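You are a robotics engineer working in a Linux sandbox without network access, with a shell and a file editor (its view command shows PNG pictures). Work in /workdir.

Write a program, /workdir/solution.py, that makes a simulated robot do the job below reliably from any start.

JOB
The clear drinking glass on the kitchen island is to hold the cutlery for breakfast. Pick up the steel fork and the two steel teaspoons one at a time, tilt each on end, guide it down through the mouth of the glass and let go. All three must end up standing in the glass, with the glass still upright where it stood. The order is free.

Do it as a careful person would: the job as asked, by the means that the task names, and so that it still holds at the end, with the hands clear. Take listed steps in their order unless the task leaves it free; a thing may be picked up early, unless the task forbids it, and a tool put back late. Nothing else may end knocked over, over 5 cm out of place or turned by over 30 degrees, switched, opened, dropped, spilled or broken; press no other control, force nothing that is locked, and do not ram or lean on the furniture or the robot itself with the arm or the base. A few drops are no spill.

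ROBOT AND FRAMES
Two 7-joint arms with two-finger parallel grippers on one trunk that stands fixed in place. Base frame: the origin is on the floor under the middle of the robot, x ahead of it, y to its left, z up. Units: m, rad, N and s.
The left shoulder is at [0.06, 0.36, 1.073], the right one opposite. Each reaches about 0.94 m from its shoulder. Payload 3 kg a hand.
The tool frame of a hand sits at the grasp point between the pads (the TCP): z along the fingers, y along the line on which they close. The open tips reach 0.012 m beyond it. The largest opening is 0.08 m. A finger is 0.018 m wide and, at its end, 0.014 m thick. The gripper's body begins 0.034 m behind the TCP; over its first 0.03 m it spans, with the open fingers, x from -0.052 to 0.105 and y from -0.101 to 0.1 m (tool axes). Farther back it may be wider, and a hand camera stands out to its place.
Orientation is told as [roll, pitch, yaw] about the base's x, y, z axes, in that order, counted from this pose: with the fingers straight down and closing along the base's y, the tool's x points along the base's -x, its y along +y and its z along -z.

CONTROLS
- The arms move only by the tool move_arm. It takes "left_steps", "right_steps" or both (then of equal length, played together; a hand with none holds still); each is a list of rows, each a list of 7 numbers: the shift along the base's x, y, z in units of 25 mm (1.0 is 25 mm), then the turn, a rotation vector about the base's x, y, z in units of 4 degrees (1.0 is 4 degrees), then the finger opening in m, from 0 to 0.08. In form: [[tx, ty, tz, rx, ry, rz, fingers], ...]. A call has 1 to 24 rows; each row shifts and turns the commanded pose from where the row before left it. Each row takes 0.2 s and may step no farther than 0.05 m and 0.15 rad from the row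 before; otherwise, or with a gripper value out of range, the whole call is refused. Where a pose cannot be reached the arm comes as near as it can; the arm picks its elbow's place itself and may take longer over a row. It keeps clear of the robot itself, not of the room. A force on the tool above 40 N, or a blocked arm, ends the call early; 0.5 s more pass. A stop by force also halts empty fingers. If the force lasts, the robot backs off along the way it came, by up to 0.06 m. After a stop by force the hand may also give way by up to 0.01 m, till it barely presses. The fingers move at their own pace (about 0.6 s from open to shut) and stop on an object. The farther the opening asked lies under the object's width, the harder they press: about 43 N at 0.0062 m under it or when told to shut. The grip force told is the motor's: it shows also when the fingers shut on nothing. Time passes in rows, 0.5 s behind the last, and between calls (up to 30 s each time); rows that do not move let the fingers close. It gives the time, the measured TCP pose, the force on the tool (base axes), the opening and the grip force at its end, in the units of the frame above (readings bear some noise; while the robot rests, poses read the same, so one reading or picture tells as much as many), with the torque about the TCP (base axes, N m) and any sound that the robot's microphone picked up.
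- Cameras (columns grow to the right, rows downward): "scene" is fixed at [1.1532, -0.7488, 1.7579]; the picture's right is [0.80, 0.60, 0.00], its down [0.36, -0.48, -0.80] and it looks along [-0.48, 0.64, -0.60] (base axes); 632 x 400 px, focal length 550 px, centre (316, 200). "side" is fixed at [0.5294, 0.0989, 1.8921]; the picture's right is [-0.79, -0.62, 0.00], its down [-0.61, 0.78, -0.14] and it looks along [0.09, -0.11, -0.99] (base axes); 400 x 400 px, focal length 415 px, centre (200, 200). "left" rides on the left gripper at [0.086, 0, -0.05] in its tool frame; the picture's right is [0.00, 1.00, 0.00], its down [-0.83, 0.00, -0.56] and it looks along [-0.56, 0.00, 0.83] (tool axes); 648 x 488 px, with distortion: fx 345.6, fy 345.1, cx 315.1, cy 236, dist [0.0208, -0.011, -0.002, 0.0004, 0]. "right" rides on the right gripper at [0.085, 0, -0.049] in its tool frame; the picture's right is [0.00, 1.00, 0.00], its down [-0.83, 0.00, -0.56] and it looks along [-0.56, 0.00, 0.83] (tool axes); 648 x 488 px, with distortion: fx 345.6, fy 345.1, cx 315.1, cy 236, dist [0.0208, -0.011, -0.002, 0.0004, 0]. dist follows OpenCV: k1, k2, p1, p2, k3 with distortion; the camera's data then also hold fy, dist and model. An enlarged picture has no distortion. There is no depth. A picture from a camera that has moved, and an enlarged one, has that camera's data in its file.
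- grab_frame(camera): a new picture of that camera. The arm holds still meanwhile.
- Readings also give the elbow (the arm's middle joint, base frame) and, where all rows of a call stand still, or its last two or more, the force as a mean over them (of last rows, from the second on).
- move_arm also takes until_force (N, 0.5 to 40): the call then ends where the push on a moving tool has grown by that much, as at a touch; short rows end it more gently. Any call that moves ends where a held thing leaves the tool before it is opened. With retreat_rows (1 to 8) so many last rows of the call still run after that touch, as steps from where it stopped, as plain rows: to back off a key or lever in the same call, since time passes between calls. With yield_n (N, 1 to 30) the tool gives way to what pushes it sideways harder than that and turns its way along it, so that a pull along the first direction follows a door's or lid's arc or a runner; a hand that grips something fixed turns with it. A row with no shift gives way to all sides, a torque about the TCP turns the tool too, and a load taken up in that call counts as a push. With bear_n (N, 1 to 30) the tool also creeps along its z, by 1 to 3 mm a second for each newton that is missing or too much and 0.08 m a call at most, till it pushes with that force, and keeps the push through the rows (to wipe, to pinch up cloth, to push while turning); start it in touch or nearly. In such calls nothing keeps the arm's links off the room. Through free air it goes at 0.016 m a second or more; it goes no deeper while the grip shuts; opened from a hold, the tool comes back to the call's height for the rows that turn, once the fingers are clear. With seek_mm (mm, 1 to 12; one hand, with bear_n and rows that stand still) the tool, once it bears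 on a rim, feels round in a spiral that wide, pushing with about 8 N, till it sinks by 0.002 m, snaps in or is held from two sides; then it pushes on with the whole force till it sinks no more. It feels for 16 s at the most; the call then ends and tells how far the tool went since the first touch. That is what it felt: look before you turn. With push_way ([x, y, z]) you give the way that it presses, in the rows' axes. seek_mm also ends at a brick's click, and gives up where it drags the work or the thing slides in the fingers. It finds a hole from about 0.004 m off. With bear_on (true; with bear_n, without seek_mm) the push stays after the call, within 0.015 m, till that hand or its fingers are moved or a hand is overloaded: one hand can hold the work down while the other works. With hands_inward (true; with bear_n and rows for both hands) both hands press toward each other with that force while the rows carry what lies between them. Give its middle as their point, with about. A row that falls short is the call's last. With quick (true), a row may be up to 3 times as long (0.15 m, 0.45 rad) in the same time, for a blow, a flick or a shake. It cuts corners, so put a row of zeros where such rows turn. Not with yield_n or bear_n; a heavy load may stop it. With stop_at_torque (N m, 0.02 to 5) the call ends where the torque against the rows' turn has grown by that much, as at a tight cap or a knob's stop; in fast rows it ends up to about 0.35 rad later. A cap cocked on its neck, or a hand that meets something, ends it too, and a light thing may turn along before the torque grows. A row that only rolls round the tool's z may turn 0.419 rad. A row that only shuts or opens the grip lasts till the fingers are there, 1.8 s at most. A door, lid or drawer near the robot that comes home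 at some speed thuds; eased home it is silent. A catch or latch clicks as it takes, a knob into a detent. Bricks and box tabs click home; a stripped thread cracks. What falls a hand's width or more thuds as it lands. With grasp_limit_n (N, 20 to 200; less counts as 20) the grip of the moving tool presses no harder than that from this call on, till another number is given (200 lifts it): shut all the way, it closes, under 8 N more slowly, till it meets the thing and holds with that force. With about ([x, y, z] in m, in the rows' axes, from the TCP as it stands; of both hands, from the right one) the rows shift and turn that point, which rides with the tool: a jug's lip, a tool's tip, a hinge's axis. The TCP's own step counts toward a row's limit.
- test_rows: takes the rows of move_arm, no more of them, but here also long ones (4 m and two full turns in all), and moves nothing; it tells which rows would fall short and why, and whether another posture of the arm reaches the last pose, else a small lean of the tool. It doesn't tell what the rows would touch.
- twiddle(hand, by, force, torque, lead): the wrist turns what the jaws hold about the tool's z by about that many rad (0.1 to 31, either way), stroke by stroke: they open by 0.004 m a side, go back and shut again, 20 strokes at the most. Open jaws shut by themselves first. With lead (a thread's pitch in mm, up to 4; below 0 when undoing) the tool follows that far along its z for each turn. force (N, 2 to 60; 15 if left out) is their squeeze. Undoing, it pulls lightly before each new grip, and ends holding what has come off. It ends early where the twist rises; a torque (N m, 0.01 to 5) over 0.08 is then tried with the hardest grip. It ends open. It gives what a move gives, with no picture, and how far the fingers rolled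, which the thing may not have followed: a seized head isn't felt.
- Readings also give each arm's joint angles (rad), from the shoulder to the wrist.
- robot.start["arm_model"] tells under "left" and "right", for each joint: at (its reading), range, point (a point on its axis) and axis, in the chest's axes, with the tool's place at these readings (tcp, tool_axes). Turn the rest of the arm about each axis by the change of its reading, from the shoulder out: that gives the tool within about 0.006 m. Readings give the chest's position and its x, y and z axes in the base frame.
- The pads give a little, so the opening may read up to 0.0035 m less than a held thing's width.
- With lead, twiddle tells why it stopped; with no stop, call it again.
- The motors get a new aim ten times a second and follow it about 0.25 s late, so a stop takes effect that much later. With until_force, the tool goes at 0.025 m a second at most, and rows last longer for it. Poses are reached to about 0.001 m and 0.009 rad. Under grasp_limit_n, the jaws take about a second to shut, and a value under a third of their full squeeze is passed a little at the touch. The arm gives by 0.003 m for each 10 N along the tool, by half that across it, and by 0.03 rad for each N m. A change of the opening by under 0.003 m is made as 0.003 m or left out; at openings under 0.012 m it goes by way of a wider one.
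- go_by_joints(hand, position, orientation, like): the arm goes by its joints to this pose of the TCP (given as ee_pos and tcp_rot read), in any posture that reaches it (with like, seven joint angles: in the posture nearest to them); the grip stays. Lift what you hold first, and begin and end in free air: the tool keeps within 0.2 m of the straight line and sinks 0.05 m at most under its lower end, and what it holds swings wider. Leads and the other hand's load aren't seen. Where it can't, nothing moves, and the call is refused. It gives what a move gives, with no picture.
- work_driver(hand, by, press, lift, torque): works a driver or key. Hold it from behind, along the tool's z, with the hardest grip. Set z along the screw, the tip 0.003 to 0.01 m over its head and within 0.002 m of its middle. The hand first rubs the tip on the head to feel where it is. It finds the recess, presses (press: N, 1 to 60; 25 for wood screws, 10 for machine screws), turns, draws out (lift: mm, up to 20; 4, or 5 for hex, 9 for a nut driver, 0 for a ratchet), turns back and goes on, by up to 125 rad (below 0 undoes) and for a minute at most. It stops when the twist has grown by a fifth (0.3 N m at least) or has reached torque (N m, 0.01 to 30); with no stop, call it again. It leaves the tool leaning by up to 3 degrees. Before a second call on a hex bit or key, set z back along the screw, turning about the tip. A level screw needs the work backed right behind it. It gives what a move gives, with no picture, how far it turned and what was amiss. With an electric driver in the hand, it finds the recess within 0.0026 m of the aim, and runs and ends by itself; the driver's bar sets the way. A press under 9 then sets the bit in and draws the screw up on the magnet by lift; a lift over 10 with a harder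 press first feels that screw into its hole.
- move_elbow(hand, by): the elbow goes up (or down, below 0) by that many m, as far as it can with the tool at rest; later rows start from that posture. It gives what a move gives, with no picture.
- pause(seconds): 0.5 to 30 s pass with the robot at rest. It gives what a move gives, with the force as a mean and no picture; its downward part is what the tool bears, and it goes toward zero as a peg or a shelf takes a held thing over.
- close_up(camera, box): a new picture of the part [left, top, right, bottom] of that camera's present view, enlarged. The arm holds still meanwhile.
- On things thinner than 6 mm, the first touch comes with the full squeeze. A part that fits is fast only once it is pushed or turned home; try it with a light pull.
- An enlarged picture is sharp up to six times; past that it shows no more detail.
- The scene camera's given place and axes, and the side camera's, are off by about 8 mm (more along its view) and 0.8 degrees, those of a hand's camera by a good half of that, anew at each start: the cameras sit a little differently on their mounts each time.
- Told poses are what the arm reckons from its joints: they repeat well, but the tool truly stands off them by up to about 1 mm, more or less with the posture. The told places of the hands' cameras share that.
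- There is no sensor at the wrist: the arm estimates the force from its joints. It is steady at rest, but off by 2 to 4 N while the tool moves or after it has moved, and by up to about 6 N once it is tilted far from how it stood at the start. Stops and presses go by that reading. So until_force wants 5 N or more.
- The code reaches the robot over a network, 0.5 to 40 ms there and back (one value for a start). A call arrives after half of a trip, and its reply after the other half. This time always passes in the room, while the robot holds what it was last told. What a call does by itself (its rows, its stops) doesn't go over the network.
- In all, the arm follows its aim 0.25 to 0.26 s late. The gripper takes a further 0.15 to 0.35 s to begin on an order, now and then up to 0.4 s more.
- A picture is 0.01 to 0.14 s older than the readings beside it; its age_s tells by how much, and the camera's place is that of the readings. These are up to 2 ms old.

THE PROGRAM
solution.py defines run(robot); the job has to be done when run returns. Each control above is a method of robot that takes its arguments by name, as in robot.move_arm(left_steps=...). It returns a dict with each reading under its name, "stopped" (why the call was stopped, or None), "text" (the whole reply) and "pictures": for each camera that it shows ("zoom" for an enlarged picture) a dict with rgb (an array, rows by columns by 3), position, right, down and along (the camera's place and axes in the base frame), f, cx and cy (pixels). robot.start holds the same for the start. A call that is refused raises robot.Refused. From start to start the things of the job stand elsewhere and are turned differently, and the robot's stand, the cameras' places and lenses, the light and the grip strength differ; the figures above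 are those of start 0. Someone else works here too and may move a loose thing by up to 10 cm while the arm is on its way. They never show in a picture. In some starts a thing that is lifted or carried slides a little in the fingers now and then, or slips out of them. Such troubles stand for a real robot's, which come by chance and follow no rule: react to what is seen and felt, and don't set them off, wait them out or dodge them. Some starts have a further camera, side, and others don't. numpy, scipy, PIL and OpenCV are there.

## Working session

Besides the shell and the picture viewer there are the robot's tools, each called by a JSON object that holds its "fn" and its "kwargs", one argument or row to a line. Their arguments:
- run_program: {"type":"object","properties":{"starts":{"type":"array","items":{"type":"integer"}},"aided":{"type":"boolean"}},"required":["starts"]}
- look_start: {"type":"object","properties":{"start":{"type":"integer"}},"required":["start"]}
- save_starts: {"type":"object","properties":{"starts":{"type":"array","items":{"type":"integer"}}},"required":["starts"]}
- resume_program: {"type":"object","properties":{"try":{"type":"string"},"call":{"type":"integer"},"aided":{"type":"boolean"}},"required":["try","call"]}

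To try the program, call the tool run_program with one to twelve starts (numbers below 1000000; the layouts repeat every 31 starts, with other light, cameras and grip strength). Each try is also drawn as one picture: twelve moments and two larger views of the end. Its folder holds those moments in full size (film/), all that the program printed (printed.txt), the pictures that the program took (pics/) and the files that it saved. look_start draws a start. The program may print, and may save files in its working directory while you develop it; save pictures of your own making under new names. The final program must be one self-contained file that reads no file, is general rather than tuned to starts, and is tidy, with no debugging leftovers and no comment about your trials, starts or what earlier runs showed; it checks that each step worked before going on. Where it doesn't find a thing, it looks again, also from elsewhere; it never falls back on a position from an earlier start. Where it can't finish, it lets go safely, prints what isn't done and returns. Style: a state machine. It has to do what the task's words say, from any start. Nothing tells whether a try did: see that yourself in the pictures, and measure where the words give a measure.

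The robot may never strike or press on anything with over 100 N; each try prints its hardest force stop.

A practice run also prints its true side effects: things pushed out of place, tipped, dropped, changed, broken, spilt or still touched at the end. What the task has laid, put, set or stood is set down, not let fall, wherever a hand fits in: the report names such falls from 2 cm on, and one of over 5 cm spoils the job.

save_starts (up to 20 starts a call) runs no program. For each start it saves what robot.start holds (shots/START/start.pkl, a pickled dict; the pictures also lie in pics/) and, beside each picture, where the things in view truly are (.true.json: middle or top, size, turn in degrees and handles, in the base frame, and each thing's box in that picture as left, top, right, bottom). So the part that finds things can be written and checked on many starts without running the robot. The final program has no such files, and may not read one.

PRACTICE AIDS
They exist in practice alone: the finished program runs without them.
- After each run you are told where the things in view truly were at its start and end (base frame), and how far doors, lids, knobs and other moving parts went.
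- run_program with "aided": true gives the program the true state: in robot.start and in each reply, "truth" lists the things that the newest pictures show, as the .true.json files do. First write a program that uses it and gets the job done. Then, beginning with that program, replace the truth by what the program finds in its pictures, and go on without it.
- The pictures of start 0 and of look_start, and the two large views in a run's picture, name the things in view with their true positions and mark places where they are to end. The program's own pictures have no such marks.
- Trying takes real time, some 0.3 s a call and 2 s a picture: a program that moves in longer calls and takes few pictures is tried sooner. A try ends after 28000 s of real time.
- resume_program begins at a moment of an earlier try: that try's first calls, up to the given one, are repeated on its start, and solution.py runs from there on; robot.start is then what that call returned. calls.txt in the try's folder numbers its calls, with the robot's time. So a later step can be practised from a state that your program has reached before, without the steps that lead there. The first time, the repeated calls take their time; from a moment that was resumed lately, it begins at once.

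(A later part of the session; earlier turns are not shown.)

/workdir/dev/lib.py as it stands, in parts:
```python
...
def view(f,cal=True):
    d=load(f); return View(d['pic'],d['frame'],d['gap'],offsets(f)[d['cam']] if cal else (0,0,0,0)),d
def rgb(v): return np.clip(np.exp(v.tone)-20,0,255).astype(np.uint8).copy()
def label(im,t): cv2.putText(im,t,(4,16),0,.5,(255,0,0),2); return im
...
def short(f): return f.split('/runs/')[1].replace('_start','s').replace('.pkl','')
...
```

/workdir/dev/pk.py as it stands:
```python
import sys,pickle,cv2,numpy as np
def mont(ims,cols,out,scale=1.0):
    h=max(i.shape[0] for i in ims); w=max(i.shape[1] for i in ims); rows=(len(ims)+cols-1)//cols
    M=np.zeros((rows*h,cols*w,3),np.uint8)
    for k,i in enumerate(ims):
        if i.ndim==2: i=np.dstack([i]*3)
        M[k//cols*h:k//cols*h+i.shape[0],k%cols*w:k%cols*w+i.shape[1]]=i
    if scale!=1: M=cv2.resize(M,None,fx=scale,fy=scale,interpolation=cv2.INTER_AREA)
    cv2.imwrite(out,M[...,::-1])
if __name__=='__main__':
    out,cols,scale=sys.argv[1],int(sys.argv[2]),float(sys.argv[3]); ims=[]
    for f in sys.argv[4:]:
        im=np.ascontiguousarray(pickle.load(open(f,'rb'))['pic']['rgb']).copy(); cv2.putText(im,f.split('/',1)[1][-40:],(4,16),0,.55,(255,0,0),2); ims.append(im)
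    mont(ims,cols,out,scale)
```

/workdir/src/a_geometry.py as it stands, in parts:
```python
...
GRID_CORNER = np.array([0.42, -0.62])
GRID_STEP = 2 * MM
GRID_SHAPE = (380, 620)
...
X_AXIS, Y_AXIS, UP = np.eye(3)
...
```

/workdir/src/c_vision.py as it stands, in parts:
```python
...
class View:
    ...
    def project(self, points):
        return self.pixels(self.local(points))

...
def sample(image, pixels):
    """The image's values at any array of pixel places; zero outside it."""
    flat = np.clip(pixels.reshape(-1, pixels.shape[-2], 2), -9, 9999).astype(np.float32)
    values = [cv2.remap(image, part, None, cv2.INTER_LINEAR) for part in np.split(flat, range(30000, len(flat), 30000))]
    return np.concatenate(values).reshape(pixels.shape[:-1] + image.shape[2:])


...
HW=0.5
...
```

```bash
cd /workdir; cat src/c_vision.py src/d_rig.py
```

```text
# ------------------------------------------------------------------------------------ vision

# In the tool frame with the jaws shut (mm): the outline of a finger's dark pad as the camera
# sees it, and corners around the whole finger.
PAD_OUTLINE = np.array([(8.2, 2, 11.8), (8.2, 9.5, 11.8), (9.5, 8.8, -3.1), (-7.5, 7.6, -4.2), (-7.5, 3, -4.2)]) * MM
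FINGER_CORNERS = np.array([(x, y, z) for x in (-12, 12) for y, z in ((-4, 13), (17, 13), (-4, -40), (40, -40))]) * MM


class View:
    """A hand camera's picture without its distortion, its edges, and where it was taken."""

    def __init__(self, picture, frame, gap, offset=(0, 0, 0, 0)):
        self.frame, self.gap = frame, gap
        self.axes = np.column_stack([picture[name] for name in ("right", "down", "along")])
        self.position = picture["position"] + self.axes @ offset[:3]
        self.axes = self.axes @ turn(UP, offset[3])
        self.focal = np.array([picture["f"], picture.get("fy", picture["f"])])
        self.centre = np.array([picture["cx"], picture["cy"]])
        lens = np.eye(3)
        lens[[0, 1], [0, 1]], lens[:2, 2] = self.focal, self.centre
        maps = cv2.initUndistortRectifyMap(lens, np.array(picture.get("dist", [0.0] * 5)), None, lens,
                                           picture["rgb"].shape[1::-1], cv2.CV_32FC1)
        rgb = cv2.remap(picture["rgb"].astype(np.float32), *maps, cv2.INTER_CUBIC, borderMode=cv2.BORDER_REPLICATE)
        self.tone = cv2.GaussianBlur(np.log(np.maximum(rgb, 0) + 20), (0, 0), 0.7)

        # Edges are kept as the cosine and sine of twice their normal's angle, scaled by their strength.
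        across, down = (cv2.Scharr(self.tone, -1, *order) / 32 for order in ((1, 0), (0, 1)))
        energy = (across ** 2 + down ** 2).mean(-1)
        floor = 10 * np.percentile(energy, 25) + 0.015 ** 2
        sharp = sum((part - cv2.GaussianBlur(part, (0, 0), 1.5)) ** 2 for part in (across, down)).mean(-1)
        self.busy = cv2.GaussianBlur(sharp / (sharp + floor), (0, 0), 0.8)
        self.edges = np.dstack([(across ** 2 - down ** 2).mean(-1), (2 * across * down).mean(-1)])
        self.edges *= 1.5 / (energy + cv2.GaussianBlur(energy, (0, 0), 2) + floor)[..., None]
        self.blurred = {}

        self.unhidden = np.ones_like(energy)
        for side in (1, -1):
            corners = self.project(self.from_tool((FINGER_CORNERS + [0, gap / 2, 0]) * [1, side, 1]))
            cv2.fillConvexPoly(self.unhidden, cv2.convexHull(corners.astype(np.int32)), 0)

    def from_tool(self, points):
        return self.frame[0] + points @ self.frame[1].T

    def local(self, points):
        return (points - self.position) @ self.axes

    def pixels(self, local):
        return self.centre + self.focal * local[..., :2] / np.maximum(local[..., 2:], 5 * MM)

    def project(self, points):
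        return self.pixels(self.local(points))

    def agreement(self, strokes, blur):
        """How well lines of pixels run along the edges: a value and a length for each point."""
        if blur not in self.blurred:
            self.blurred[blur] = cv2.GaussianBlur(self.edges, (0, 0), blur)
        edges = sample(self.blurred[blur], strokes)
        across, down = np.moveaxis(np.gradient(strokes, axis=-2), -1, 0)
        square = across ** 2 + down ** 2 + 1e-9
        return (edges[..., 0] * (down ** 2 - across ** 2) - edges[..., 1] * 2 * across * down) / square, np.sqrt(square)


def sample(image, pixels):
    """The image's values at any array of pixel places; zero outside it."""
    flat = np.clip(pixels.reshape(-1, pixels.shape[-2], 2), -9, 9999).astype(np.float32)
    values = [cv2.remap(image, part, None, cv2.INTER_LINEAR) for part in np.split(flat, range(30000, len(flat), 30000))]
    return np.concatenate(values).reshape(pixels.shape[:-1] + image.shape[2:])


def search(score, span, count, coarsest):
    """The values within plus or minus span that score best, found from coarse to fine, and their score."""
    random = np.random.default_rng(0)
    guesses = random.uniform(-1, 1, (count, len(span)))
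    guesses[0] = 0
    for stage in range(12):
        scores = score(guesses * span, max(0.7, round(coarsest * 0.75 ** stage, 1)))
        order = np.argsort(-scores)
        best = guesses[order[:max(6, count // 80 * (12 - stage) // 12)]]
        first, second, third = best[random.integers(len(best), size=(3, count // 8))]
        stray = 0.12 * 0.72 ** stage * random.normal(size=first.shape)
        stray += 0.5 * (second - third) * random.integers(2, size=(len(first), 1))
        guesses = np.vstack([best, np.clip(first + stray, -1, 1)])
    return best[0] * span, scores[order[0]]


def find_camera_offset(view):
    """How the camera truly sits off its told place (along its axes, and rolled), from where its fingers show."""
    corners = PAD_OUTLINE + [0, view.gap / 2, 0]
    lines = np.linspace(corners[:-1], corners[1:], 12, axis=1)[:, 1:-1]
    points = view.local(view.from_tool(np.concatenate([lines, lines[:, ::-1] * [1, -1, 1]])))
    brightness = view.tone.mean(-1)

    def score(offsets, blur):
        strokes = view.pixels((points - offsets[:, None, None, :3]) @ turn(UP, offsets[:, None, 3]))
        run = np.gradient(strokes, axis=-2)
        length = np.linalg.norm(run, axis=-1)
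        outward = 1.5 * blur * run[..., ::-1] * [1, -1] / length[..., None]
        contrast = sample(brightness, strokes + outward) - sample(brightness, strokes - outward)
        return np.average(np.tanh(2 * contrast), (1, 2), length)

    offset, quality = search(score, np.array([13 * MM, 13 * MM, 20 * MM, 1.5 * DEG]), 10000, 6)
    return offset * (quality > 0.45)


HW=0.5
def piece_strokes(view, outline, origins, axes):
    """For each pose of a piece, its outline in the picture."""
    return view.pixels(view.local(origins)[:, None] + outline @ (view.axes.T @ axes).transpose(0, 2, 1))


def piece_score(view, outline, origins, axes, blur, on_worktop):
    """How well each pose's outline runs along edges and, for a lying piece, how bare it is around it."""
    strokes = piece_strokes(view, outline, origins, axes)
    values, lengths = view.agreement(strokes, blur)
    run = np.gradient(strokes, axis=1) / lengths[..., None]
    outward = (2.5 + blur) * run[..., ::-1] * [1, -1]
    values += (1 if on_worktop else HW) * (sample(view.busy, strokes) - sample(view.busy, strokes + outward))
    weights = lengths * sample(view.unhidden, strokes)
    return (values * weights).sum(1) / np.maximum(weights.sum(1), 0.4 * lengths.sum(1))


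def body_lines(piece):
    """The outline of a piece in its own frame."""
    right, left, _ = body_points(piece.kind, piece.flipped, 2.5 * MM).reshape(3, -1, 3)
    return np.concatenate([left, right[-2::-1]])


def fit_lying(view, piece, reach, count):
    """The lying piece moved by up to reach to where it fits the view best, and how well it fits there."""
    body = body_lines(piece)
    level = turn(UP, piece.yaw)

    def poses(values):
        return (piece.origin + (values[:, :3] * [1, 1, 0]) @ level.T,
                turn(UP, piece.yaw + values[:, 2]) @ turn(X_AXIS, values[:, 3]))

    span = np.array([reach, reach, 5 * DEG + reach / 0.15, (20 if piece.kind == "teaspoon" else 2) * DEG])
    coarsest = 0.15 * reach * view.focal[0] / np.linalg.norm(piece.origin - view.position)
    values, quality = search(lambda values, blur: piece_score(view, body, *poses(values), blur, True),
                             span, count, np.clip(coarsest, 1.5, 6))
    origins, axes = poses(values[None])
    return replace(piece, origin=origins[0], axes=axes[0]), quality


def rim_score(view, feet, blur):
    """For each place of the glass, how well its rim runs along edges."""
    ring = (GLASS_RADIUS - 1 * MM) * direction(np.linspace(0, 2 * np.pi, 73)) + GLASS_HEIGHT * UP
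    strokes = view.project(feet[:, None] + ring)
    values, lengths = view.agreement(strokes, max(blur, 1.2))
    seen = sample(view.unhidden, strokes)
    return (values * seen).sum(1) / np.maximum(seen.sum(1), 0.7 * len(ring))


def fit_glass(view, foot, span, count):
    shift, quality = search(lambda shifts, blur: rim_score(view, foot + shifts, blur), np.array(span), count, 4)
    return foot + shift, quality


def fit_held(view, held, twist):
    """The held piece, twisted about its handle, then moved to where it fits the view best, and how well."""
    spine = body_points(held.kind, held.flipped, 2 * MM).reshape(3, -1, 3)[:2].mean(0)
    nearest = np.clip(np.linalg.norm(held.place(spine) - [0, 0, 6 * MM], axis=1).argmin(), 4, len(spine) - 5)
    pivot, ahead = held.place(spine[nearest]), held.axes @ (spine[nearest + 4] - spine[nearest - 4])
    ahead = ahead * [1, 0, 1] / np.linalg.norm(ahead[::2])
    frame = np.array([ahead, Y_AXIS, np.cross(ahead, Y_AXIS)])

    def poses(values):
        turns = turn(frame[2], values[:, 5]) @ turn(Y_AXIS, values[:, 4]) @ turn(ahead, twist + values[:, 3])
        origins = apply(turns, held.origin - pivot + values[:, :1] * ahead) + pivot * [1, 0, 1]
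        return origins + values[:, 1:3] @ frame[1:], turns @ held.axes

    outline = body_lines(held)
    facing = (turn(ahead, twist) @ held.axes)[:, 1] @ CAMERA_AXES[:, 2]
    if abs(facing) > 0.7:
        right, left, belly = body_points(held.kind, held.flipped, 2.5 * MM).reshape(3, -1, 3)
        outline = np.concatenate([left if facing > 0 else right, belly[-2::-1]])
    span = np.array([14 * MM, 2 * MM, 5 * MM, 22 * DEG, 18 * DEG, 3 * DEG])

    def score(values, blur):
        origins, axes = poses(values)
        fit = piece_score(view, outline, view.from_tool(origins), view.frame[1] @ axes, blur, False)
        return fit - 0.02 * np.abs(values / span).sum(1)

    values, quality = search(score, span, 6000, 3)
    origins, axes = poses(values[None])
    return replace(held, origin=origins[0], axes=axes[0]), quality


# ------------------------------------------------------------------------------------ motion

HANDS = ("left", "right")
FREE_PACE = (40 * MM, 0.14)     # the longest shift and turn of one row
CARRY_PACE = (25 * MM, 0.12)
CLOSE_PACE = (10 * MM, 0.05)
TOUCH_PACE = (1 * MM, 0.02)
MOST_ROWS = 24


def paced(start, path, pace):
    """The path from start on, cut anew into even steps of the given pace."""
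    poses = np.vstack([start, path])
    change = np.diff(poses, axis=0)
    effort = np.maximum(np.linalg.norm(change[:, :3], axis=1) / pace[0], np.abs(change[:, 3:]).sum(1) / pace[1])
    total = np.r_[0, np.cumsum(effort + 1e-9)]
    marks = np.linspace(0, total[-1], max(1, int(np.ceil(total[-1] - 1e-6))) + 1)[1:]
    return np.column_stack([np.interp(marks, total, column) for column in poses.T])


class Rig:
    """The robot's arms, moved along paths of tool poses."""

    def __init__(self, robot):
        self.robot = robot
        self.reading = robot.start
        chest, chest_axes = np.array(self.reading["chest position"]), np.array(self.reading["chest axes"])
        self.arms = {hand: Kinematics(self.reading["arm_model"][hand], chest, chest_axes) for hand in HANDS}
        self.opening = {hand: min(0.08, self.gap(hand)) for hand in HANDS}
        self.aim = {hand: self.arms[hand].unwound(self.measured(hand, np.pi)) for hand in HANDS}
        self.camera_offset = {
            hand: find_camera_offset(View(robot.start["pictures"][hand], self.frame(hand), self.gap(hand)))
            for hand in HANDS}

    def frame(self, hand):
        """The measured position and axes of the tool."""
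        rotation = Rotation.from_euler("xyz", self.reading[f"{hand}_tcp_rot"]).as_matrix()
        return np.array(self.reading[f"{hand}_ee_pos"]), rotation @ np.diag([-1.0, 1.0, -1.0])

    def measured(self, hand, near_heading):
        position, axes = self.frame(hand)
        heading, roll, pitch = Rotation.from_matrix(axes @ np.diag([1.0, -1.0, -1.0])).as_euler("ZXY")
        return np.r_[position, near_heading + wrap(heading - near_heading), -pitch, roll]

    def gap(self, hand):
        return self.reading[f"{hand}_finger_gap"]

    def holds(self, hand):
        return self.opening[hand] == 0 and self.gap(hand) > 1.5 * MM

    def rows(self, hand, poses):
        poses = np.vstack([self.aim[hand], poses])
        axes = tool_axes(poses)
        turns = Rotation.from_matrix(axes[1:] @ axes[:-1].transpose(0, 2, 1)).as_rotvec()
        return np.column_stack([np.diff(poses[:, :3], axis=0) / (25 * MM), turns / (4 * DEG),
                                np.full(len(turns), self.opening[hand])]).tolist()

    def reaches(self, hand, path):
        """Whether the robot itself finds that the arm can follow the path."""
        marks = np.unique(np.linspace(0, len(path) - 1, MOST_ROWS).round().astype(int))
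        try:
            reply = self.robot.test_rows(**{f"{hand}_steps": self.rows(hand, path[marks])})
        except self.robot.Refused:
            return False
        return "fall short" not in reply["text"]

    def move(self, paths, pace, **options):
        """Plays a path for one hand or both; tells whether they arrived."""
        paths = {hand: paced(self.aim[hand], path, pace) for hand, path in paths.items()}
        length = max(len(path) for path in paths.values())
        for part in np.array_split(np.arange(length), int(np.ceil(length / MOST_ROWS))):
            poses = {hand: path[np.minimum(part, len(path) - 1)] for hand, path in paths.items()}
            steps = {f"{hand}_steps": self.rows(hand, poses[hand]) for hand in poses}
            self.reading = self.robot.move_arm(**steps, **options)
            arrived = not self.reading["stopped"]
            for hand in poses:
                heading = poses[hand][:, 3].mean()
                measured = self.measured(hand, heading)
                error = measured - poses[hand][-1]
                arrived &= np.linalg.norm(error[:3]) < 6 * MM and np.abs(error[3:]).max() < 0.04
                self.aim[hand] = poses[hand][-1] if arrived else measured
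            if not arrived:
                return False
        return True

    def set_fingers(self, hand, opening):
        self.opening[hand] = opening
        self.reading = self.robot.move_arm(**{f"{hand}_steps": [[0, 0, 0, 0, 0, 0, opening]]})

    def untangle(self, hand, pose):
        """Sends the arm to a pose by its joints, into the posture that it began with."""
        rotation = Rotation.from_matrix(tool_axes(pose) @ np.diag([-1.0, 1.0, -1.0]))
        try:
            self.reading = self.robot.go_by_joints(
                hand=hand, position=pose[:3].tolist(), orientation=rotation.as_euler("xyz").tolist(),
                like=list(self.robot.start[f"{hand}_joint angles"]))
        except self.robot.Refused:
            return
        self.aim[hand] = self.arms[hand].unwound(self.measured(hand, np.pi))

    def look(self, hand):
        picture = self.robot.grab_frame(camera=hand)["pictures"][hand]
        return View(picture, self.frame(hand), self.gap(hand), self.camera_offset[hand])
```

```bash
cd /workdir; cat src/e_job.py; cat dev/aided.py dev/spy.py dev/lib.py
```

```text
# ------------------------------------------------------------------------------------- the job

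SIDE = {"left": 1, "right": -1}
LOOKOUTS = [{hand: np.array([x, y * side, z, np.pi + swing * side, lean * DEG, 0]) for hand, side in SIDE.items()}
            for x, y, z, swing, lean in ((0.57, 0.19, 1.32, 0, 0), (0.66, 0.32, 1.27, -0.6, 8),
                                         (0.64, 0.24, 1.27, 0.4, 8))]
PARKING = {hand: np.array([0.42, 0.48 * side, 1.34, np.pi - 0.5 * side, 0, 0]) for hand, side in SIDE.items()}
HOVER_HEIGHT = 115 * MM
POISE_HEIGHT = 26 * MM
MOST_STATES = 500
MOST_AIMS = 6


class Job:
    """The state machine: each state is a method that returns the next state, or None at the end."""

    def __init__(self, robot):
        self.rig = Rig(robot)
        self.scene = Scene()
        self.planner = Planner(self.rig.arms, self.scene)
        self.hand = "right"
        self.piece = None       # the piece being worked on, as it lay
        self.grip = None
        self.held = None        # that piece in the tool frame, while the hand has it
        self.release = None
        self.aims = 0           # at the glass, with the piece now held
        self.failures = []      # (hand, pose) of grips that came to nothing

    def run(self):
        state = self.survey
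        for _ in range(MOST_STATES):
            state = state()
            if state is None:
                return
        if self.held is not None:
            self.set_down(self.piece)
        self.finish()

    # Helpers

    def travel(self, hand, goal):
        """Takes the hand to a pose by the first clear route that the arm can follow."""
        rig, scene = self.rig, self.scene
        held = self.held if hand == self.hand else None
        levels = [scene.top() + 30 * MM, scene.top() + 120 * MM]
        if held is not None:
            levels.insert(0, scene.table + 30 * MM)
        for path in self.planner.routes(hand, rig.aim[hand], goal, levels, rig.opening[hand], held):
            if rig.reaches(hand, path):
                return rig.move({hand: path}, FREE_PACE if held is None else CARRY_PACE)
        return False

    def send_to(self, hand, station):
        rig = self.rig
        if np.abs(rig.aim[hand] - station).max() > 5 * MM and not self.travel(hand, station):
            rig.move({hand: self.planner.lifted(hand, rig.aim[hand], self.scene.top() + 80 * MM)}, CARRY_PACE)
            rig.untangle(hand, station)

    def make_room(self):
        other = HANDS[1 - HANDS.index(self.hand)]
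        self.send_to(other, PARKING[other])

    def grip_pose(self, piece):
        return self.rig.arms[self.hand].unwound(self.grip.pose_on(piece))

    def has_failed(self, grip, piece):
        pose = grip.pose_on(piece)
        return sum(hand == grip.hand and np.linalg.norm(pose[:3] - other[:3]) < 6 * MM
                   and np.abs(wrap(pose[3:] - other[3:])).max() < 0.1 for hand, other in self.failures) >= 2

    def note_failure(self):
        self.failures.append((self.hand, self.grip_pose(self.piece)))

    def see_piece(self):
        """Finds the piece anew with the hand camera; tells how far it is from where it was thought to be."""
        seen = find_piece(self.rig.look(self.hand), self.piece)
        if seen is None:
            return np.inf
        moved = np.linalg.norm(seen.points() - self.piece.points(), axis=1).max()
        self.scene.lying = [seen if piece is self.piece else piece for piece in self.scene.lying]
        self.piece = seen
        return moved

    def see_glass(self):
        """Goes to where the hand camera sees into the glass and finds it anew; gives the view, or None."""
        hand, scene = self.hand, self.scene
        near = self.rig.aim[hand] if self.held is None else self.release
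        for outlook in self.planner.outlooks(hand, near, self.held)[:4]:
            arrived = self.travel(hand, outlook)
            if self.held is not None and not self.rig.holds(hand):
                return None
            if arrived:
                view = self.rig.look(hand)
                glass = find_glass(view, scene.glass)
                if glass is not None:
                    scene.glass = glass
                    return view
        return None

    def touch_down(self, pose):
        """Lowers the hand from just over a pose till it meets the worktop; tells how far off the pose that is."""
        rig, hand = self.rig, self.hand
        for _ in range(3):
            rig.move({hand: raised(pose, -6 * MM)}, TOUCH_PACE, until_force=5)
            height = rig.frame(hand)[0][2] - pose[2]
            if height < 2.5 * MM:
                break
        return height

    def set_down(self, place):
        """Lays the held piece on the worktop and lifts the hand off it."""
        rig, hand = self.rig, self.hand
        pose = self.grip_pose(place)
        if not self.travel(hand, raised(pose, 30 * MM)) or not rig.holds(hand):
            return False
        if not rig.move({hand: raised(pose, 5 * MM)}, CLOSE_PACE):
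            return False
        self.touch_down(pose)
        self.let_go(self.grip.opening)
        return rig.move({hand: raised(rig.aim[hand], 40 * MM)}, CLOSE_PACE)

    def let_go(self, opening):
        self.rig.set_fingers(self.hand, opening)
        self.held = None

    # States

    def survey(self):
        """Looks over the worktop, from more places while something is unaccounted for."""
        scene, views, known = self.scene, [], self.scene.glass
        for lookout in LOOKOUTS:
            for hand in sorted(HANDS, key=lambda hand: hand != self.hand):
                self.rig.opening[hand] = RELEASE_OPENING
                self.send_to(hand, lookout[hand])
            views += [self.rig.look(hand) for hand in HANDS]
            glass = survey_worktop(views, scene)
            if glass is not None and not scene.missing():
                break
        if glass is None:
            return self.finish
        if known is not None and np.linalg.norm(glass - known) < 12 * MM and not scene.missing():
            return self.choose
        scene.glass = glass
        self.hand = "left" if glass[1] > 0 else "right"
        return self.look_into_glass

    def look_into_glass(self):
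        self.make_room()
        view = self.see_glass()
        if view is None:
            return self.survey
        self.scene.standing = find_standing(view, self.scene)
        return self.choose

    def choose(self):
        """Picks a piece and a grip; the fork comes last, as it would stand in the hand's way."""
        for piece in sorted(self.scene.lying, key=lambda piece: piece.kind == "fork"):
            for grip in self.planner.ways_to_take(piece):
                if not self.has_failed(grip, piece):
                    self.piece, self.grip, self.hand = piece, grip, grip.hand
                    return self.approach
        return self.finish

    def approach(self):
        self.make_room()
        self.rig.opening[self.hand] = self.grip.opening
        hover = self.planner.lifted(self.hand, self.grip_pose(self.piece), self.scene.table + HOVER_HEIGHT)[0]
        if not self.travel(self.hand, hover):
            self.note_failure()
            return self.choose
        moved = self.see_piece()
        if np.isinf(moved):
            self.note_failure()
            return self.survey
        return self.choose if moved > 15 * MM else self.descend

    def descend(self):
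        pose = self.grip_pose(self.piece)
        path = np.array([raised(pose, 60 * MM), raised(pose, POISE_HEIGHT)])
        if self.rig.move({self.hand: path}, (15 * MM, 0.1)) and self.see_piece() < 12 * MM:
            return self.grasp
        self.note_failure()
        return self.back_off

    def grasp(self):
        rig, hand, scene = self.rig, self.hand, self.scene
        pose = self.grip_pose(self.piece)
        if not rig.move({hand: [raised(pose, POISE_HEIGHT), raised(pose, 5 * MM)]}, CLOSE_PACE):
            self.note_failure()
            return self.back_off
        self.touch_down(pose)
        rig.set_fingers(hand, 0.0)
        width = 2 * profile_at(self.piece.kind, self.grip.along)[0]
        if not rig.holds(hand) or abs(rig.gap(hand) - width) > 4 * MM + 0.15 * width:
            self.note_failure()
            return self.back_off
        self.held = self.piece.into(*rig.frame(hand))
        self.aims = 0
        scene.lying = [piece for piece in scene.lying if piece is not self.piece]
        rig.move({hand: raised(rig.aim[hand], 30 * MM)}, CLOSE_PACE)
        if not rig.holds(hand):
            return self.back_off
        return self.lay_over if self.grip.target else self.carry

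    def lay_over(self):
        if not self.set_down(self.grip.target):
            return self.put_back
        self.scene.lying.append(self.grip.target)
        return self.choose

    def carry(self):
        """Brings the piece near the glass and looks at both."""
        self.aims += 1
        if self.aims > MOST_AIMS or not self.plan_release():
            return self.put_back
        view = self.see_glass()
        held = view and find_held(view, self.held)
        if held is None:
            return self.put_back
        self.held = held
        return self.tilt_on_end

    def plan_release(self):
        releases = self.planner.releases(self.hand, self.held)
        self.release = releases[0][1] if releases else None
        return bool(releases)

    def tilt_on_end(self):
        """Holds the piece on end over the mouth, and checks that it still sits in the fingers as it did."""
        rig, hand = self.rig, self.hand
        self.aims += 1
        if self.aims > MOST_AIMS or not self.plan_release():
            return self.put_back
        if not self.travel(hand, entry_poses(self.release, self.held, self.scene.glass)):
            return self.put_back
        held = find_held(rig.look(hand), self.held)
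        if held is None:
            return self.carry
        slid = np.linalg.norm(held.points() - self.held.points(), axis=1).max()
        if slid < 4 * MM:
            return self.lower
        self.held = held
        return self.tilt_on_end

    def lower(self):
        rig, hand = self.rig, self.hand
        entry = rig.aim[hand]
        rig.move({hand: self.release}, CLOSE_PACE, until_force=10)
        if rig.holds(hand) and np.linalg.norm(rig.frame(hand)[0] - self.release[:3]) > 12 * MM:
            rig.move({hand: entry}, CLOSE_PACE)
            return self.carry
        self.scene.standing.append((self.held.kind, wrap(self.release[3] - np.pi)))
        self.let_go(RELEASE_OPENING)
        rig.move({hand: entry}, (15 * MM, 0.1))
        return self.confirm

    def confirm(self):
        view = self.see_glass()
        if view is not None:
            self.scene.standing = find_standing(view, self.scene)
        return self.survey

    def put_back(self):
        """Returns the piece to where it lay, if the hand still has it."""
        if self.rig.holds(self.hand):
            self.note_failure()
            if self.set_down(self.piece):
                return self.survey
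        return self.back_off

    def back_off(self):
        self.let_go(self.grip.opening)
        self.rig.move({self.hand: raised(self.rig.aim[self.hand], 40 * MM)}, CLOSE_PACE)
        return self.survey

    def finish(self):
        for hand in sorted(HANDS, key=lambda hand: hand != self.hand):
            self.send_to(hand, LOOKOUTS[0][hand])
        print("standing:", len(self.scene.standing), "lying:", [piece.kind for piece in self.scene.lying])


def run(robot):
    Job(robot).run()


# truth-based stand-ins for the vision
class View:
    def __init__(s,pic,frame,gap,offset=None): s.pic=pic; s.frame=frame; s.gap=gap
def find_camera_offset(v): return np.zeros(3)
def T(): return SPY.truth
def true_glass(): return np.array([[*t['centre'][:2],.91] for t in T() if t['name']=='tumbler'][0])
def true_pieces():
    return [Piece.lying(t['name'],[*t['centre'][:2],.91],t['yaw']*DEG,t['tilt']>120) for t in T() if t['name'] in PROFILES and 0.9<t['centre'][2]<0.935]
def survey_worktop(views,sc):
    sc.lying=true_pieces()
    if sc.room is None:
        edge=min(min(p.points()[:,0].min() for p in sc.lying)-0.01,0.6,true_glass()[0]-0.045)
        X=GRID_CORNER[0]+GRID_STEP*np.arange(GRID_SHAPE[0]); sc.room=np.tile(np.clip(X-edge,0,1)[:,None],(1,GRID_SHAPE[1]))
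    return true_glass()
def find_piece(v,piece):
    c=[p for p in true_pieces() if p.kind==piece.kind and np.linalg.norm(p.origin-piece.origin)<0.03]
    return min(c,key=lambda p:np.linalg.norm(p.origin-piece.origin),default=None)
def find_glass(v,g): return true_glass()
def find_standing(v,sc):
    g=true_glass()
    return [(t['name'],np.arctan2(t['centre'][1]-g[1],t['centre'][0]-g[0])) for t in T() if t['name'] in PROFILES and t['centre'][2]>0.95 and np.linalg.norm(t['centre'][:2]-g[:2])<0.05]
def find_held(v,held):
    o,a=v.frame
    t=min([t for t in T() if t['name']==held.kind],key=lambda t:np.linalg.norm(t['centre']-o))
    mid=np.array([0,0,t['size'][2]/2]); d=(np.array(t['centre'])-o)@a-held.place(mid); d[1]=0
    if np.linalg.norm(d)>0.04: return None
    return replace(held,origin=held.origin+d)


import pickle as _pickle, time as _time
def log(*a):
    with open('log.txt','a') as f: print(*a,file=f)
class Spy:
    def __init__(s,r):
        s.r=r; s.start=r.start; s.Refused=r.Refused; s.truth=r.start.get('truth',[]); s.n=0; s.prev={}; s.state='init'; s.job=None; s.k=0
        _pickle.dump({k:v for k,v in r.start.items()},open('000_start.pk','wb'))
    def keep(s,cam,o):
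        j=s.job; s.k+=1; rig=j.rig
        f=lambda p: None if p is None else (p.kind,p.origin,p.axes,p.flipped)
        p=dict(o['pictures'][cam]); p['rgb']=cv2.imencode('.png',p['rgb'])[1]
        _pickle.dump(dict(pic=p,truth=s.truth,cam=cam,frame=rig.frame(cam),gap=rig.gap(cam),state=s.state,piece=f(j.piece),held=f(j.held),
            glass=j.scene.glass,standing=list(j.scene.standing),lying=[f(p) for p in j.scene.lying],call=s.n),open(f'{s.k:03d}_{s.state}_{cam}.pkl','wb'))
    def __getattr__(s,name):
        f=getattr(s.r,name)
        def call(**kw):
            o=f(**kw); s.n+=1
            if name=='test_rows':
                if 'fall short' in o['text']: log(f'  [{s.n}] test:',o['text'][:200])
                return o
            if 'truth' in o: s.truth=o['truth']
            if name=='grab_frame': s.keep(kw['camera'],o)
            if 'left_ee_pos' not in o or name in('grab_frame','close_up'): return o
            hs=[h for h in HANDS if h+'_steps' in kw or kw.get('hand')==h]
            for h in hs:
                pos=np.array(o[h+'_ee_pos']); ax=Rotation.from_euler('xyz',o[h+'_tcp_rot']).as_matrix()@np.diag([-1.,1,-1])
                e=Rotation.from_matrix(ax@np.diag([1.,-1,-1])).as_euler('ZXY')/DEG
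                m=f"  [{s.n}] t={o['clock']} {h[0]} {name[:4]} n={len(kw.get(h+'_steps',[]))} {pos} h={e[0]:.0f} l={-e[2]:.0f} r={e[1]:.0f} gap={o[h+'_finger_gap']*1000:.1f} F={o[h+'_force']}"
                for t in s.truth:
                    if t['name'] in PROFILES and o[h+'_grip_force']>10 and np.linalg.norm(t['centre']-pos)<0.045:
                        m+=f" | {t['name'][:4]} in tool {np.round((t['centre']-pos)@ax*1000).astype(int)} pitch {t['tilt']-e[2]:.0f}"
                log(m, ('STOP '+o['stopped'][8:90]) if o['stopped'] else '', o.get('sound',''))
            now={(t['name'],tuple(t['centre']),t['yaw'],t['tilt']) for t in s.truth if t['name'] in ('fork','teaspoon','tumbler')}
            free=lambda c: all(o[h+'_grip_force']<10 or np.linalg.norm(np.array(c)-o[h+'_ee_pos'])>0.045 for h in HANDS)
            for k in sorted(now):
                if k not in s.prev and free(k[1]): log('      truth',k); s.prev[k]=1
            return o
        return call
def run(robot):
    global SPY
    SPY=Spy(robot); job=Job(SPY); SPY.job=job
    for name in STATE_NAMES:
        def wrapped(f=getattr(job,name),name=name):
            SPY.state=name
            log('STATE',name, (f'{job.piece.kind} {np.round(job.piece.origin[:2],3)} {job.piece.yaw/DEG:.0f}{" FLIPPED" if job.piece.flipped else ""} {job.grip.hand} s={job.grip.along*1000:.0f} f={job.grip.facing/DEG:.0f} l={job.grip.lean/DEG:.0f} r={job.grip.roll/DEG:.0f} c={job.grip.cost:.2f} '+(f'-> {job.grip.target.origin[:2]} {job.grip.target.yaw/DEG:.0f}' if job.grip.target else '')) if name=='approach' else '')
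            return f()
        setattr(job,name,wrapped)
    job.run()
STATE_NAMES=[n for n in 'survey look_into_glass choose approach descend grasp lay_over carry tilt_on_end lower confirm put_back back_off finish'.split() if hasattr(Job,n)]
import pickle,glob,sys,cv2,numpy as np,types,time
sys.path.insert(0,'/workdir/dev')
from pk import mont
exec(''.join(open(f'/workdir/src/{n}.py').read() for n in ('a_geometry','b_plan','c_vision')))
def load(f):
    d=pickle.load(open(f,'rb')); p=d['pic']
    if p['rgb'].ndim<3: p['rgb']=cv2.imdecode(p['rgb'],1)
    return d
def start_view(s,h,off=(0,0,0,0)):
    fr=(np.array(s[h+'_ee_pos']),Rotation.from_euler('xyz',s[h+'_tcp_rot']).as_matrix()@np.diag([-1.,1,-1]))
    return View(s['pictures'][h],fr,s[h+'_finger_gap'],off)
_off={}
def offsets(f):
    r=f.rsplit('/',1)[0]
    if r not in _off:
        s=pickle.load(open(r+'/000_start.pk','rb')); _off[r]={h:find_camera_offset(start_view(s,h)) for h in ('left','right')}
    return _off[r]
def view(f,cal=True):
    d=load(f); return View(d['pic'],d['frame'],d['gap'],offsets(f)[d['cam']] if cal else (0,0,0,0)),d
def rgb(v): return np.clip(np.exp(v.tone)-20,0,255).astype(np.uint8).copy()
def label(im,t): cv2.putText(im,t,(4,16),0,.5,(255,0,0),2); return im
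def dots(im,px,c=(0,255,0),s=1):
    for p in px.reshape(-1,2): cv2.circle(im,tuple(np.clip(np.round(p*16),-1e5,1e5).astype(int)),int(s*12),c,-1,cv2.LINE_AA,4)
    return im
def files(pat,runs='00[67]',cap=8):
    out=[]
    for r in sorted(glob.glob(f'/workdir/runs/{runs}_start*')): out+=sorted(glob.glob(f'{r}/*_{pat}_*.pkl'))[:cap]
    return out
def short(f): return f.split('/runs/')[1].replace('_start','s').replace('.pkl','')
def true_lying(d):
    return [(t,Piece.lying(t['name'],[*t['centre'][:2],.91],t['yaw']*DEG,t['tilt']>120)) for t in d['truth'] if t['name'] in PROFILES and 0.9<t['centre'][2]<0.935]
def true_glass(d): return np.array([[*t['centre'][:2],.91] for t in d['truth'] if t['name']=='tumbler'][0])
def mid(p): return p.place(np.array([(PROFILES[p.kind][0,0]+PROFILES[p.kind][-1,0])/2,0,.007]))
def draw_piece(im,v,p,c=(0,255,0),k=1): return dots(im,piece_strokes(v,body_lines(p),p.origin[None],p.axes[None])[0]*k+(k-1)/2,c)
def draw_rim(im,v,g,c=(0,255,255),k=1): return dots(im,v.project(g+(GLASS_RADIUS-MM)*direction(np.linspace(0,2*np.pi,37))+GLASS_HEIGHT*UP)*k+(k-1)/2,c)
def stats(name,a): a=np.array(a); print(name,'n',len(a),'mean',np.round(a.mean(0),2),'sd',np.round(a.std(0),2),'min',np.round(a.min(0),2),'max',np.round(a.max(0),2))
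```

```bash
cd /workdir; ls runs; ls runs/007_start13 | head -50; cat dev/pk.py dev/ortho.py dev/t_lying.py dev/t_glass.py dev/t_held.py; ls shots | head -50; ls shots/0
```

```text
003_start0
004_start0
005_start0
005_start1
006_start2
006_start3
007_start10
007_start13
007_start20
007_start21
007_start22
007_start29
007_start31
007_start4
007_start5
007_start6
007_start7
007_start8
000_start.pk
001_survey_left.pkl
002_survey_right.pkl
003_look_into_glass_left.pkl
004_approach_right.pkl
005_descend_right.pkl
006_survey_left.pkl
007_survey_right.pkl
008_approach_left.pkl
009_descend_left.pkl
010_carry_left.pkl
011_tilt_on_end_left.pkl
012_confirm_left.pkl
013_survey_left.pkl
014_survey_right.pkl
015_approach_right.pkl
016_descend_right.pkl
017_survey_left.pkl
018_survey_right.pkl
019_approach_right.pkl
020_descend_right.pkl
021_approach_left.pkl
022_descend_left.pkl
023_carry_left.pkl
024_tilt_on_end_left.pkl
025_confirm_left.pkl
026_survey_left.pkl
027_survey_right.pkl
028_approach_left.pkl
029_descend_left.pkl
030_carry_left.pkl
031_tilt_on_end_left.pkl
032_confirm_left.pkl
033_survey_left.pkl
034_survey_right.pkl
calls.txt
film
film.png
log.txt
pics
printed.txt
solution.py
import sys,pickle,cv2,numpy as np
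def mont(ims,cols,out,scale=1.0):
    h=max(i.shape[0] for i in ims); w=max(i.shape[1] for i in ims); rows=(len(ims)+cols-1)//cols
    M=np.zeros((rows*h,cols*w,3),np.uint8)
    for k,i in enumerate(ims):
        if i.ndim==2: i=np.dstack([i]*3)
        M[k//cols*h:k//cols*h+i.shape[0],k%cols*w:k%cols*w+i.shape[1]]=i
    if scale!=1: M=cv2.resize(M,None,fx=scale,fy=scale,interpolation=cv2.INTER_AREA)
    cv2.imwrite(out,M[...,::-1])
if __name__=='__main__':
    out,cols,scale=sys.argv[1],int(sys.argv[2]),float(sys.argv[3]); ims=[]
    for f in sys.argv[4:]:
        im=np.ascontiguousarray(pickle.load(open(f,'rb'))['pic']['rgb']).copy(); cv2.putText(im,f.split('/',1)[1][-40:],(4,16),0,.55,(255,0,0),2); ims.append(im)
    mont(ims,cols,out,scale)
import pickle,cv2,numpy as np,sys
def proj(p,X):
    d=X-p['position']; z=np.maximum(d@p['along'],1e-3); x=(d@p['right'])/z; y=(d@p['down'])/z
    if 'dist' in p:
        k1,k2,p1,p2,k3=p['dist']; r=np.minimum(x*x+y*y,2); k=1+k1*r+k2*r*r
        x,y=x*k+2*p1*x*y+p2*(r+2*x*x),y*k+p1*(r+2*y*y)+2*p2*x*y
    return (p['cx']+p['f']*x).astype('f4'),(p['cy']+p.get('fy',p['f'])*y).astype('f4')
rows=[]
for s in map(int,sys.argv[1:]):
    d=pickle.load(open(f'shots/{s}/start.pkl','rb')); r=[]
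    Y,X=np.meshgrid(np.arange(.6,-.6,-.0025),np.arange(1.25,.45,-.0025))
    P=np.dstack([X,Y,np.full_like(X,.91)])
    for c in ['scene','side','left','right']:
        p=d['pictures'][c]; im=cv2.remap(p['rgb'][:,:,::-1].copy(),*proj(p,P),cv2.INTER_LINEAR)
        for x in np.arange(.5,1.25,.1):
            for y in np.arange(-.5,.6,.1): cv2.circle(im,(int((.6-y)/.0025),int((1.25-x)/.0025)),1,(0,0,255),-1)
        r.append(im)
    rows.append(np.hstack(r))
cv2.imwrite('v/a.png',np.vstack(rows))
import sys; sys.path.insert(0,'dev')
import lib; from lib import *
for a in sys.argv[1:]: exec('lib.'+a)
rng=np.random.default_rng(1); ims=[]
for st,reach in (('approach',.02),('descend',.014)):
    E={'fork':[],'teaspoon':[]}; W=[]; t0=time.time(); N=0; mv=[]; sf=0
    for f in files(st,cap=6):
        v,d=view(f); k,o,a,fl=d['piece']
        c=[(t,p) for t,p in true_lying(d) if p.kind==k and np.linalg.norm(p.origin-o)<.005]
        if not c:
            p,q=fit_lying(v,Piece(k,o,a,fl),reach,2400); mv.append(round(float(q),2)); continue
        t,tp=c[0]; g=Piece.lying(k,tp.origin+[*rng.uniform(-.5,.5,2)*reach,0],tp.yaw+rng.uniform(-4,4)*DEG)
        p,q=fit_lying(v,g,reach,2400); N+=1
        p2,q2=fit_lying(v,tp,.003,800); sf+=q2>q+.02
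        e=(mid(p)-t['centre'])@tp.axes*1e3; roll=np.arcsin(p.axes[2,1])/DEG
        E[k].append([e[0],e[1],wrap(p.yaw-tp.yaw)/DEG,abs(roll)-t['tilt'],q]); W.append((-np.hypot(e[0]/2,e[1]),q,q2,f,p))
    print(st,round((time.time()-t0)/N,2),'moved',mv,'search failures',sf)
    for k in E: stats(k,E[k])
    for _,q,q2,f,p in sorted(W,key=lambda w:w[0])[:4]:
        v,d=view(f); ims.append(label(draw_piece(rgb(v),v,p),f'{short(f)} {q:.2f} {q2:.2f}')[:,:400][:, :])
mont(ims,4,'v/a.png',0.9)
import sys; sys.path.insert(0,'dev')
import lib; from lib import *
for a in sys.argv[1:]: exec('lib.'+a)
rng=np.random.default_rng(1); ims=[]
for st in ('look_into_glass','carry','confirm'):
    E=[]; W=[]; t0=time.time()
    for f in files(st,cap=6):
        v,d=view(f); g=true_glass(d)
        p,q=fit_glass(v,g+[*rng.uniform(-.012,.012,2),0],(.025,.025,.008),2400)
        E.append([*(p-g)*1e3,q]); W.append((-np.linalg.norm((p-g)[:2]),q,f,p))
    stats(f'{st} {(time.time()-t0)/len(E):.2f}',E)
    for _,q,f,p in sorted(W,key=lambda w:w[0])[:1]+sorted(W,key=lambda w:w[1])[:1]:
        v,d=view(f); ims.append(label(draw_rim(rgb(v),v,p),f'{short(f)} {q:.2f} {_*1e3:.1f}'))
mont(ims,3,'v/a.png',0.8)
import sys; sys.path.insert(0,'dev')
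import lib; from lib import *
for a in sys.argv[1:]: exec('lib.'+a)
rng=np.random.default_rng(1); ims=[]
for st in ('carry','tilt_on_end'):
    E={'fork':[],'teaspoon':[]}; W=[]; t0=time.time()
    for f in files(st,cap=6):
        v,d=view(f); held=Piece(*d['held']); o,a=d['frame']
        t=min([t for t in d['truth'] if t['name']==held.kind],key=lambda t:np.linalg.norm(t['centre']-o))
        held.origin=held.origin+held.axes[:,0]*rng.uniform(-.006,.006)
        p,q=max([fit_held(v,held,tw*DEG) for tw in ((0,) if d['gap']>.0035 else (-90,90))],key=lambda r:r[1])
        w=p.out_of(o,a); c=w.place(np.array([0,0,t['size'][2]/2])); e=(c-t['centre'])@(a@held.axes)*1e3
        tilt=np.arccos(w.axes[2,2])/DEG; roll=np.arcsin(p.axes[1,2])/DEG
        E[held.kind].append([*e,tilt-t['tilt'],q]); W.append((-np.linalg.norm(e)-abs(tilt-t['tilt']),q,f,w,f"{np.round(e)} {tilt-t['tilt']:.0f} r{roll:.0f}"))
    print(st,(time.time()-t0)/len(W))
    for k in E: stats(k,E[k])
    for _,q,f,p,tx in sorted(W,key=lambda w:w[0])[:4]+sorted(W,key=lambda w:w[1])[:2]:
        v,d=view(f); im=draw_piece(rgb(v),v,p)[:,150:480].copy(); cv2.putText(im,f'{q:.2f} '+tx,(4,36),0,.5,(255,0,0),2); ims.append(label(im,short(f)))
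mont(ims,6,'v/b.png',0.95)
0
1
10
11
12
13
14
15
16
17
18
19
2
20
21
22
23
24
25
26
27
28
29
3
30
31
32
33
34
35
36
37
38
39
4
5
6
7
8
9
pics
start.pkl
```

```bash
cd /workdir; cat > dev/m1.py <<'E'
from lib import *
fs=[]
for r in ['007_start13','007_start20','007_start21']:
    fs+=sorted(glob.glob(f'/workdir/runs/{r}/*_survey_*.pkl'))[:2]
ims=[label(rgb(view(f)[0]),short(f)) for f in fs]
im=np.vstack([np.hstack(ims[i:i+2]) for i in range(0,6,2)])
cv2.imwrite('/workdir/v/a.png',im[...,::-1])
E
cd dev; python m1.py
```

```text
(no output)
```

View /workdir/v/a.png

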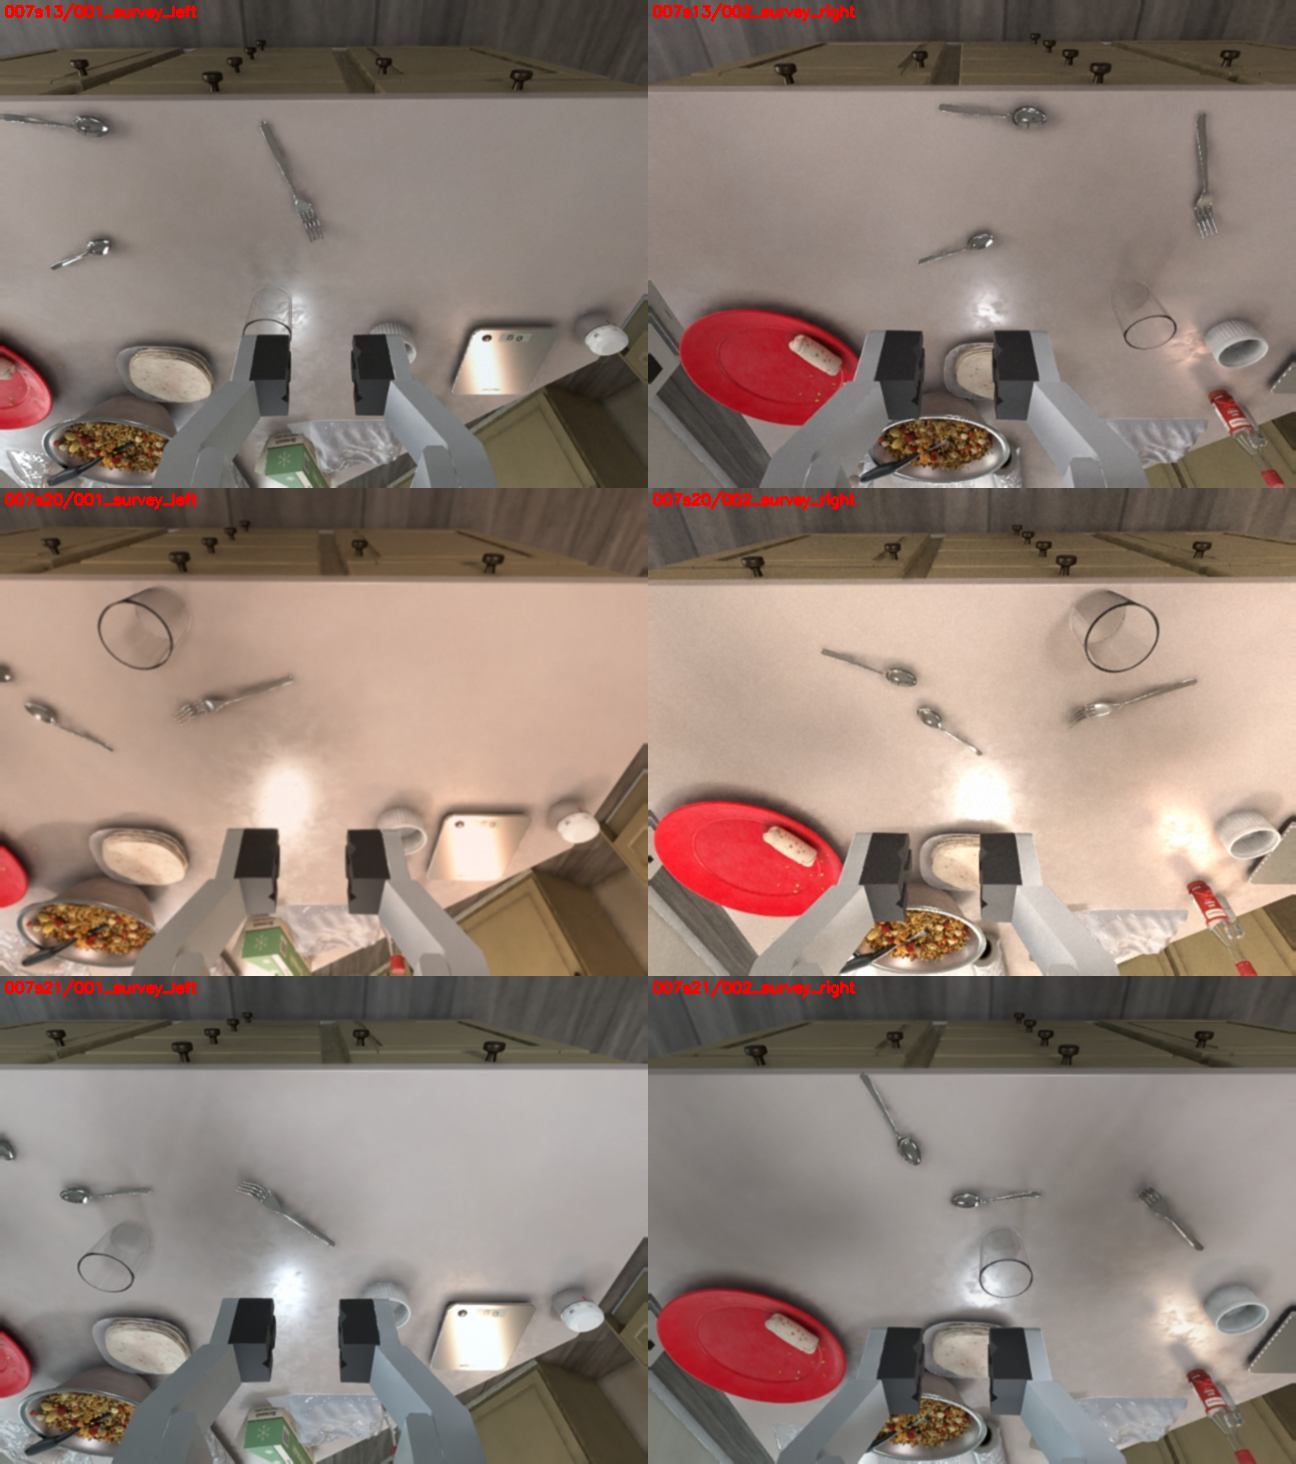

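```bash
cd /workdir; python - <<'E'
s=open('src/c_vision.py').read()
s=s.replace("HW=0.5\n","").replace("(1 if on_worktop else HW)","(1 if on_worktop else 0.5)")
s+='''

def grid_points(height):
    cells = np.moveaxis(np.indices(GRID_SHAPE), 0, -1)
    return np.dstack([GRID_CORNER + GRID_STEP * cells, np.full(GRID_SHAPE, height)])


def bare_region(view, table):
    """The smooth region of the picture that covers most of the worktop's map."""
    tone = cv2.GaussianBlur(view.tone, (0, 0), 1.5)
    slope = np.sqrt(sum((cv2.Scharr(tone, -1, *order) / 32) ** 2 for order in ((1, 0), (0, 1))).mean(-1))
    smooth = ndimage.binary_erosion((slope < 0.012) & (view.unhidden > 0), iterations=2)
    labels, _ = ndimage.label(smooth)
    rows, columns = np.moveaxis(view.project(grid_points(table))[::4, ::4, ::-1], -1, 0)
    votes = np.bincount(ndimage.map_coordinates(labels, [rows, columns], order=0).ravel(), minlength=2)
    return ndimage.binary_dilation(labels == 1 + votes[1:].argmax(), iterations=4).astype(np.float32)
'''
open('src/c_vision.py','w').write(s)
E
cat >> dev/lib.py <<'E'
def survey_sets(runs='00[67]',cap=4):
    out=[]
    for r in sorted(glob.glob(f'/workdir/runs/{runs}_start*')):
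        fs=sorted(glob.glob(f'{r}/*_survey_*.pkl')); out+=[fs[i:i+2] for i in range(0,min(len(fs),2*cap),2)]
    return out
E
cat > dev/m1.py <<'E'
from lib import *
ims=[]
for fs in survey_sets(cap=1):
    vs=[view(f)[0] for f in fs]; G=grid_points(.91)
    b=[sample(bare_region(v,.91),v.project(G)) for v in vs]
    busy=[sample(v.busy*v.unhidden,v.project(G+.007*UP)) for v in vs]
    im=np.dstack([b[0]*90+busy[0]*160,b[1]*90+busy[1]*160,(b[0]+b[1])*40]).astype(np.uint8)[::-1,::-1].copy()
    ims.append(label(im,short(fs[0])))
mont(ims,4,'/workdir/v/a.png',.7)
E
cd dev; python m1.py
```

```text
(no output)
```

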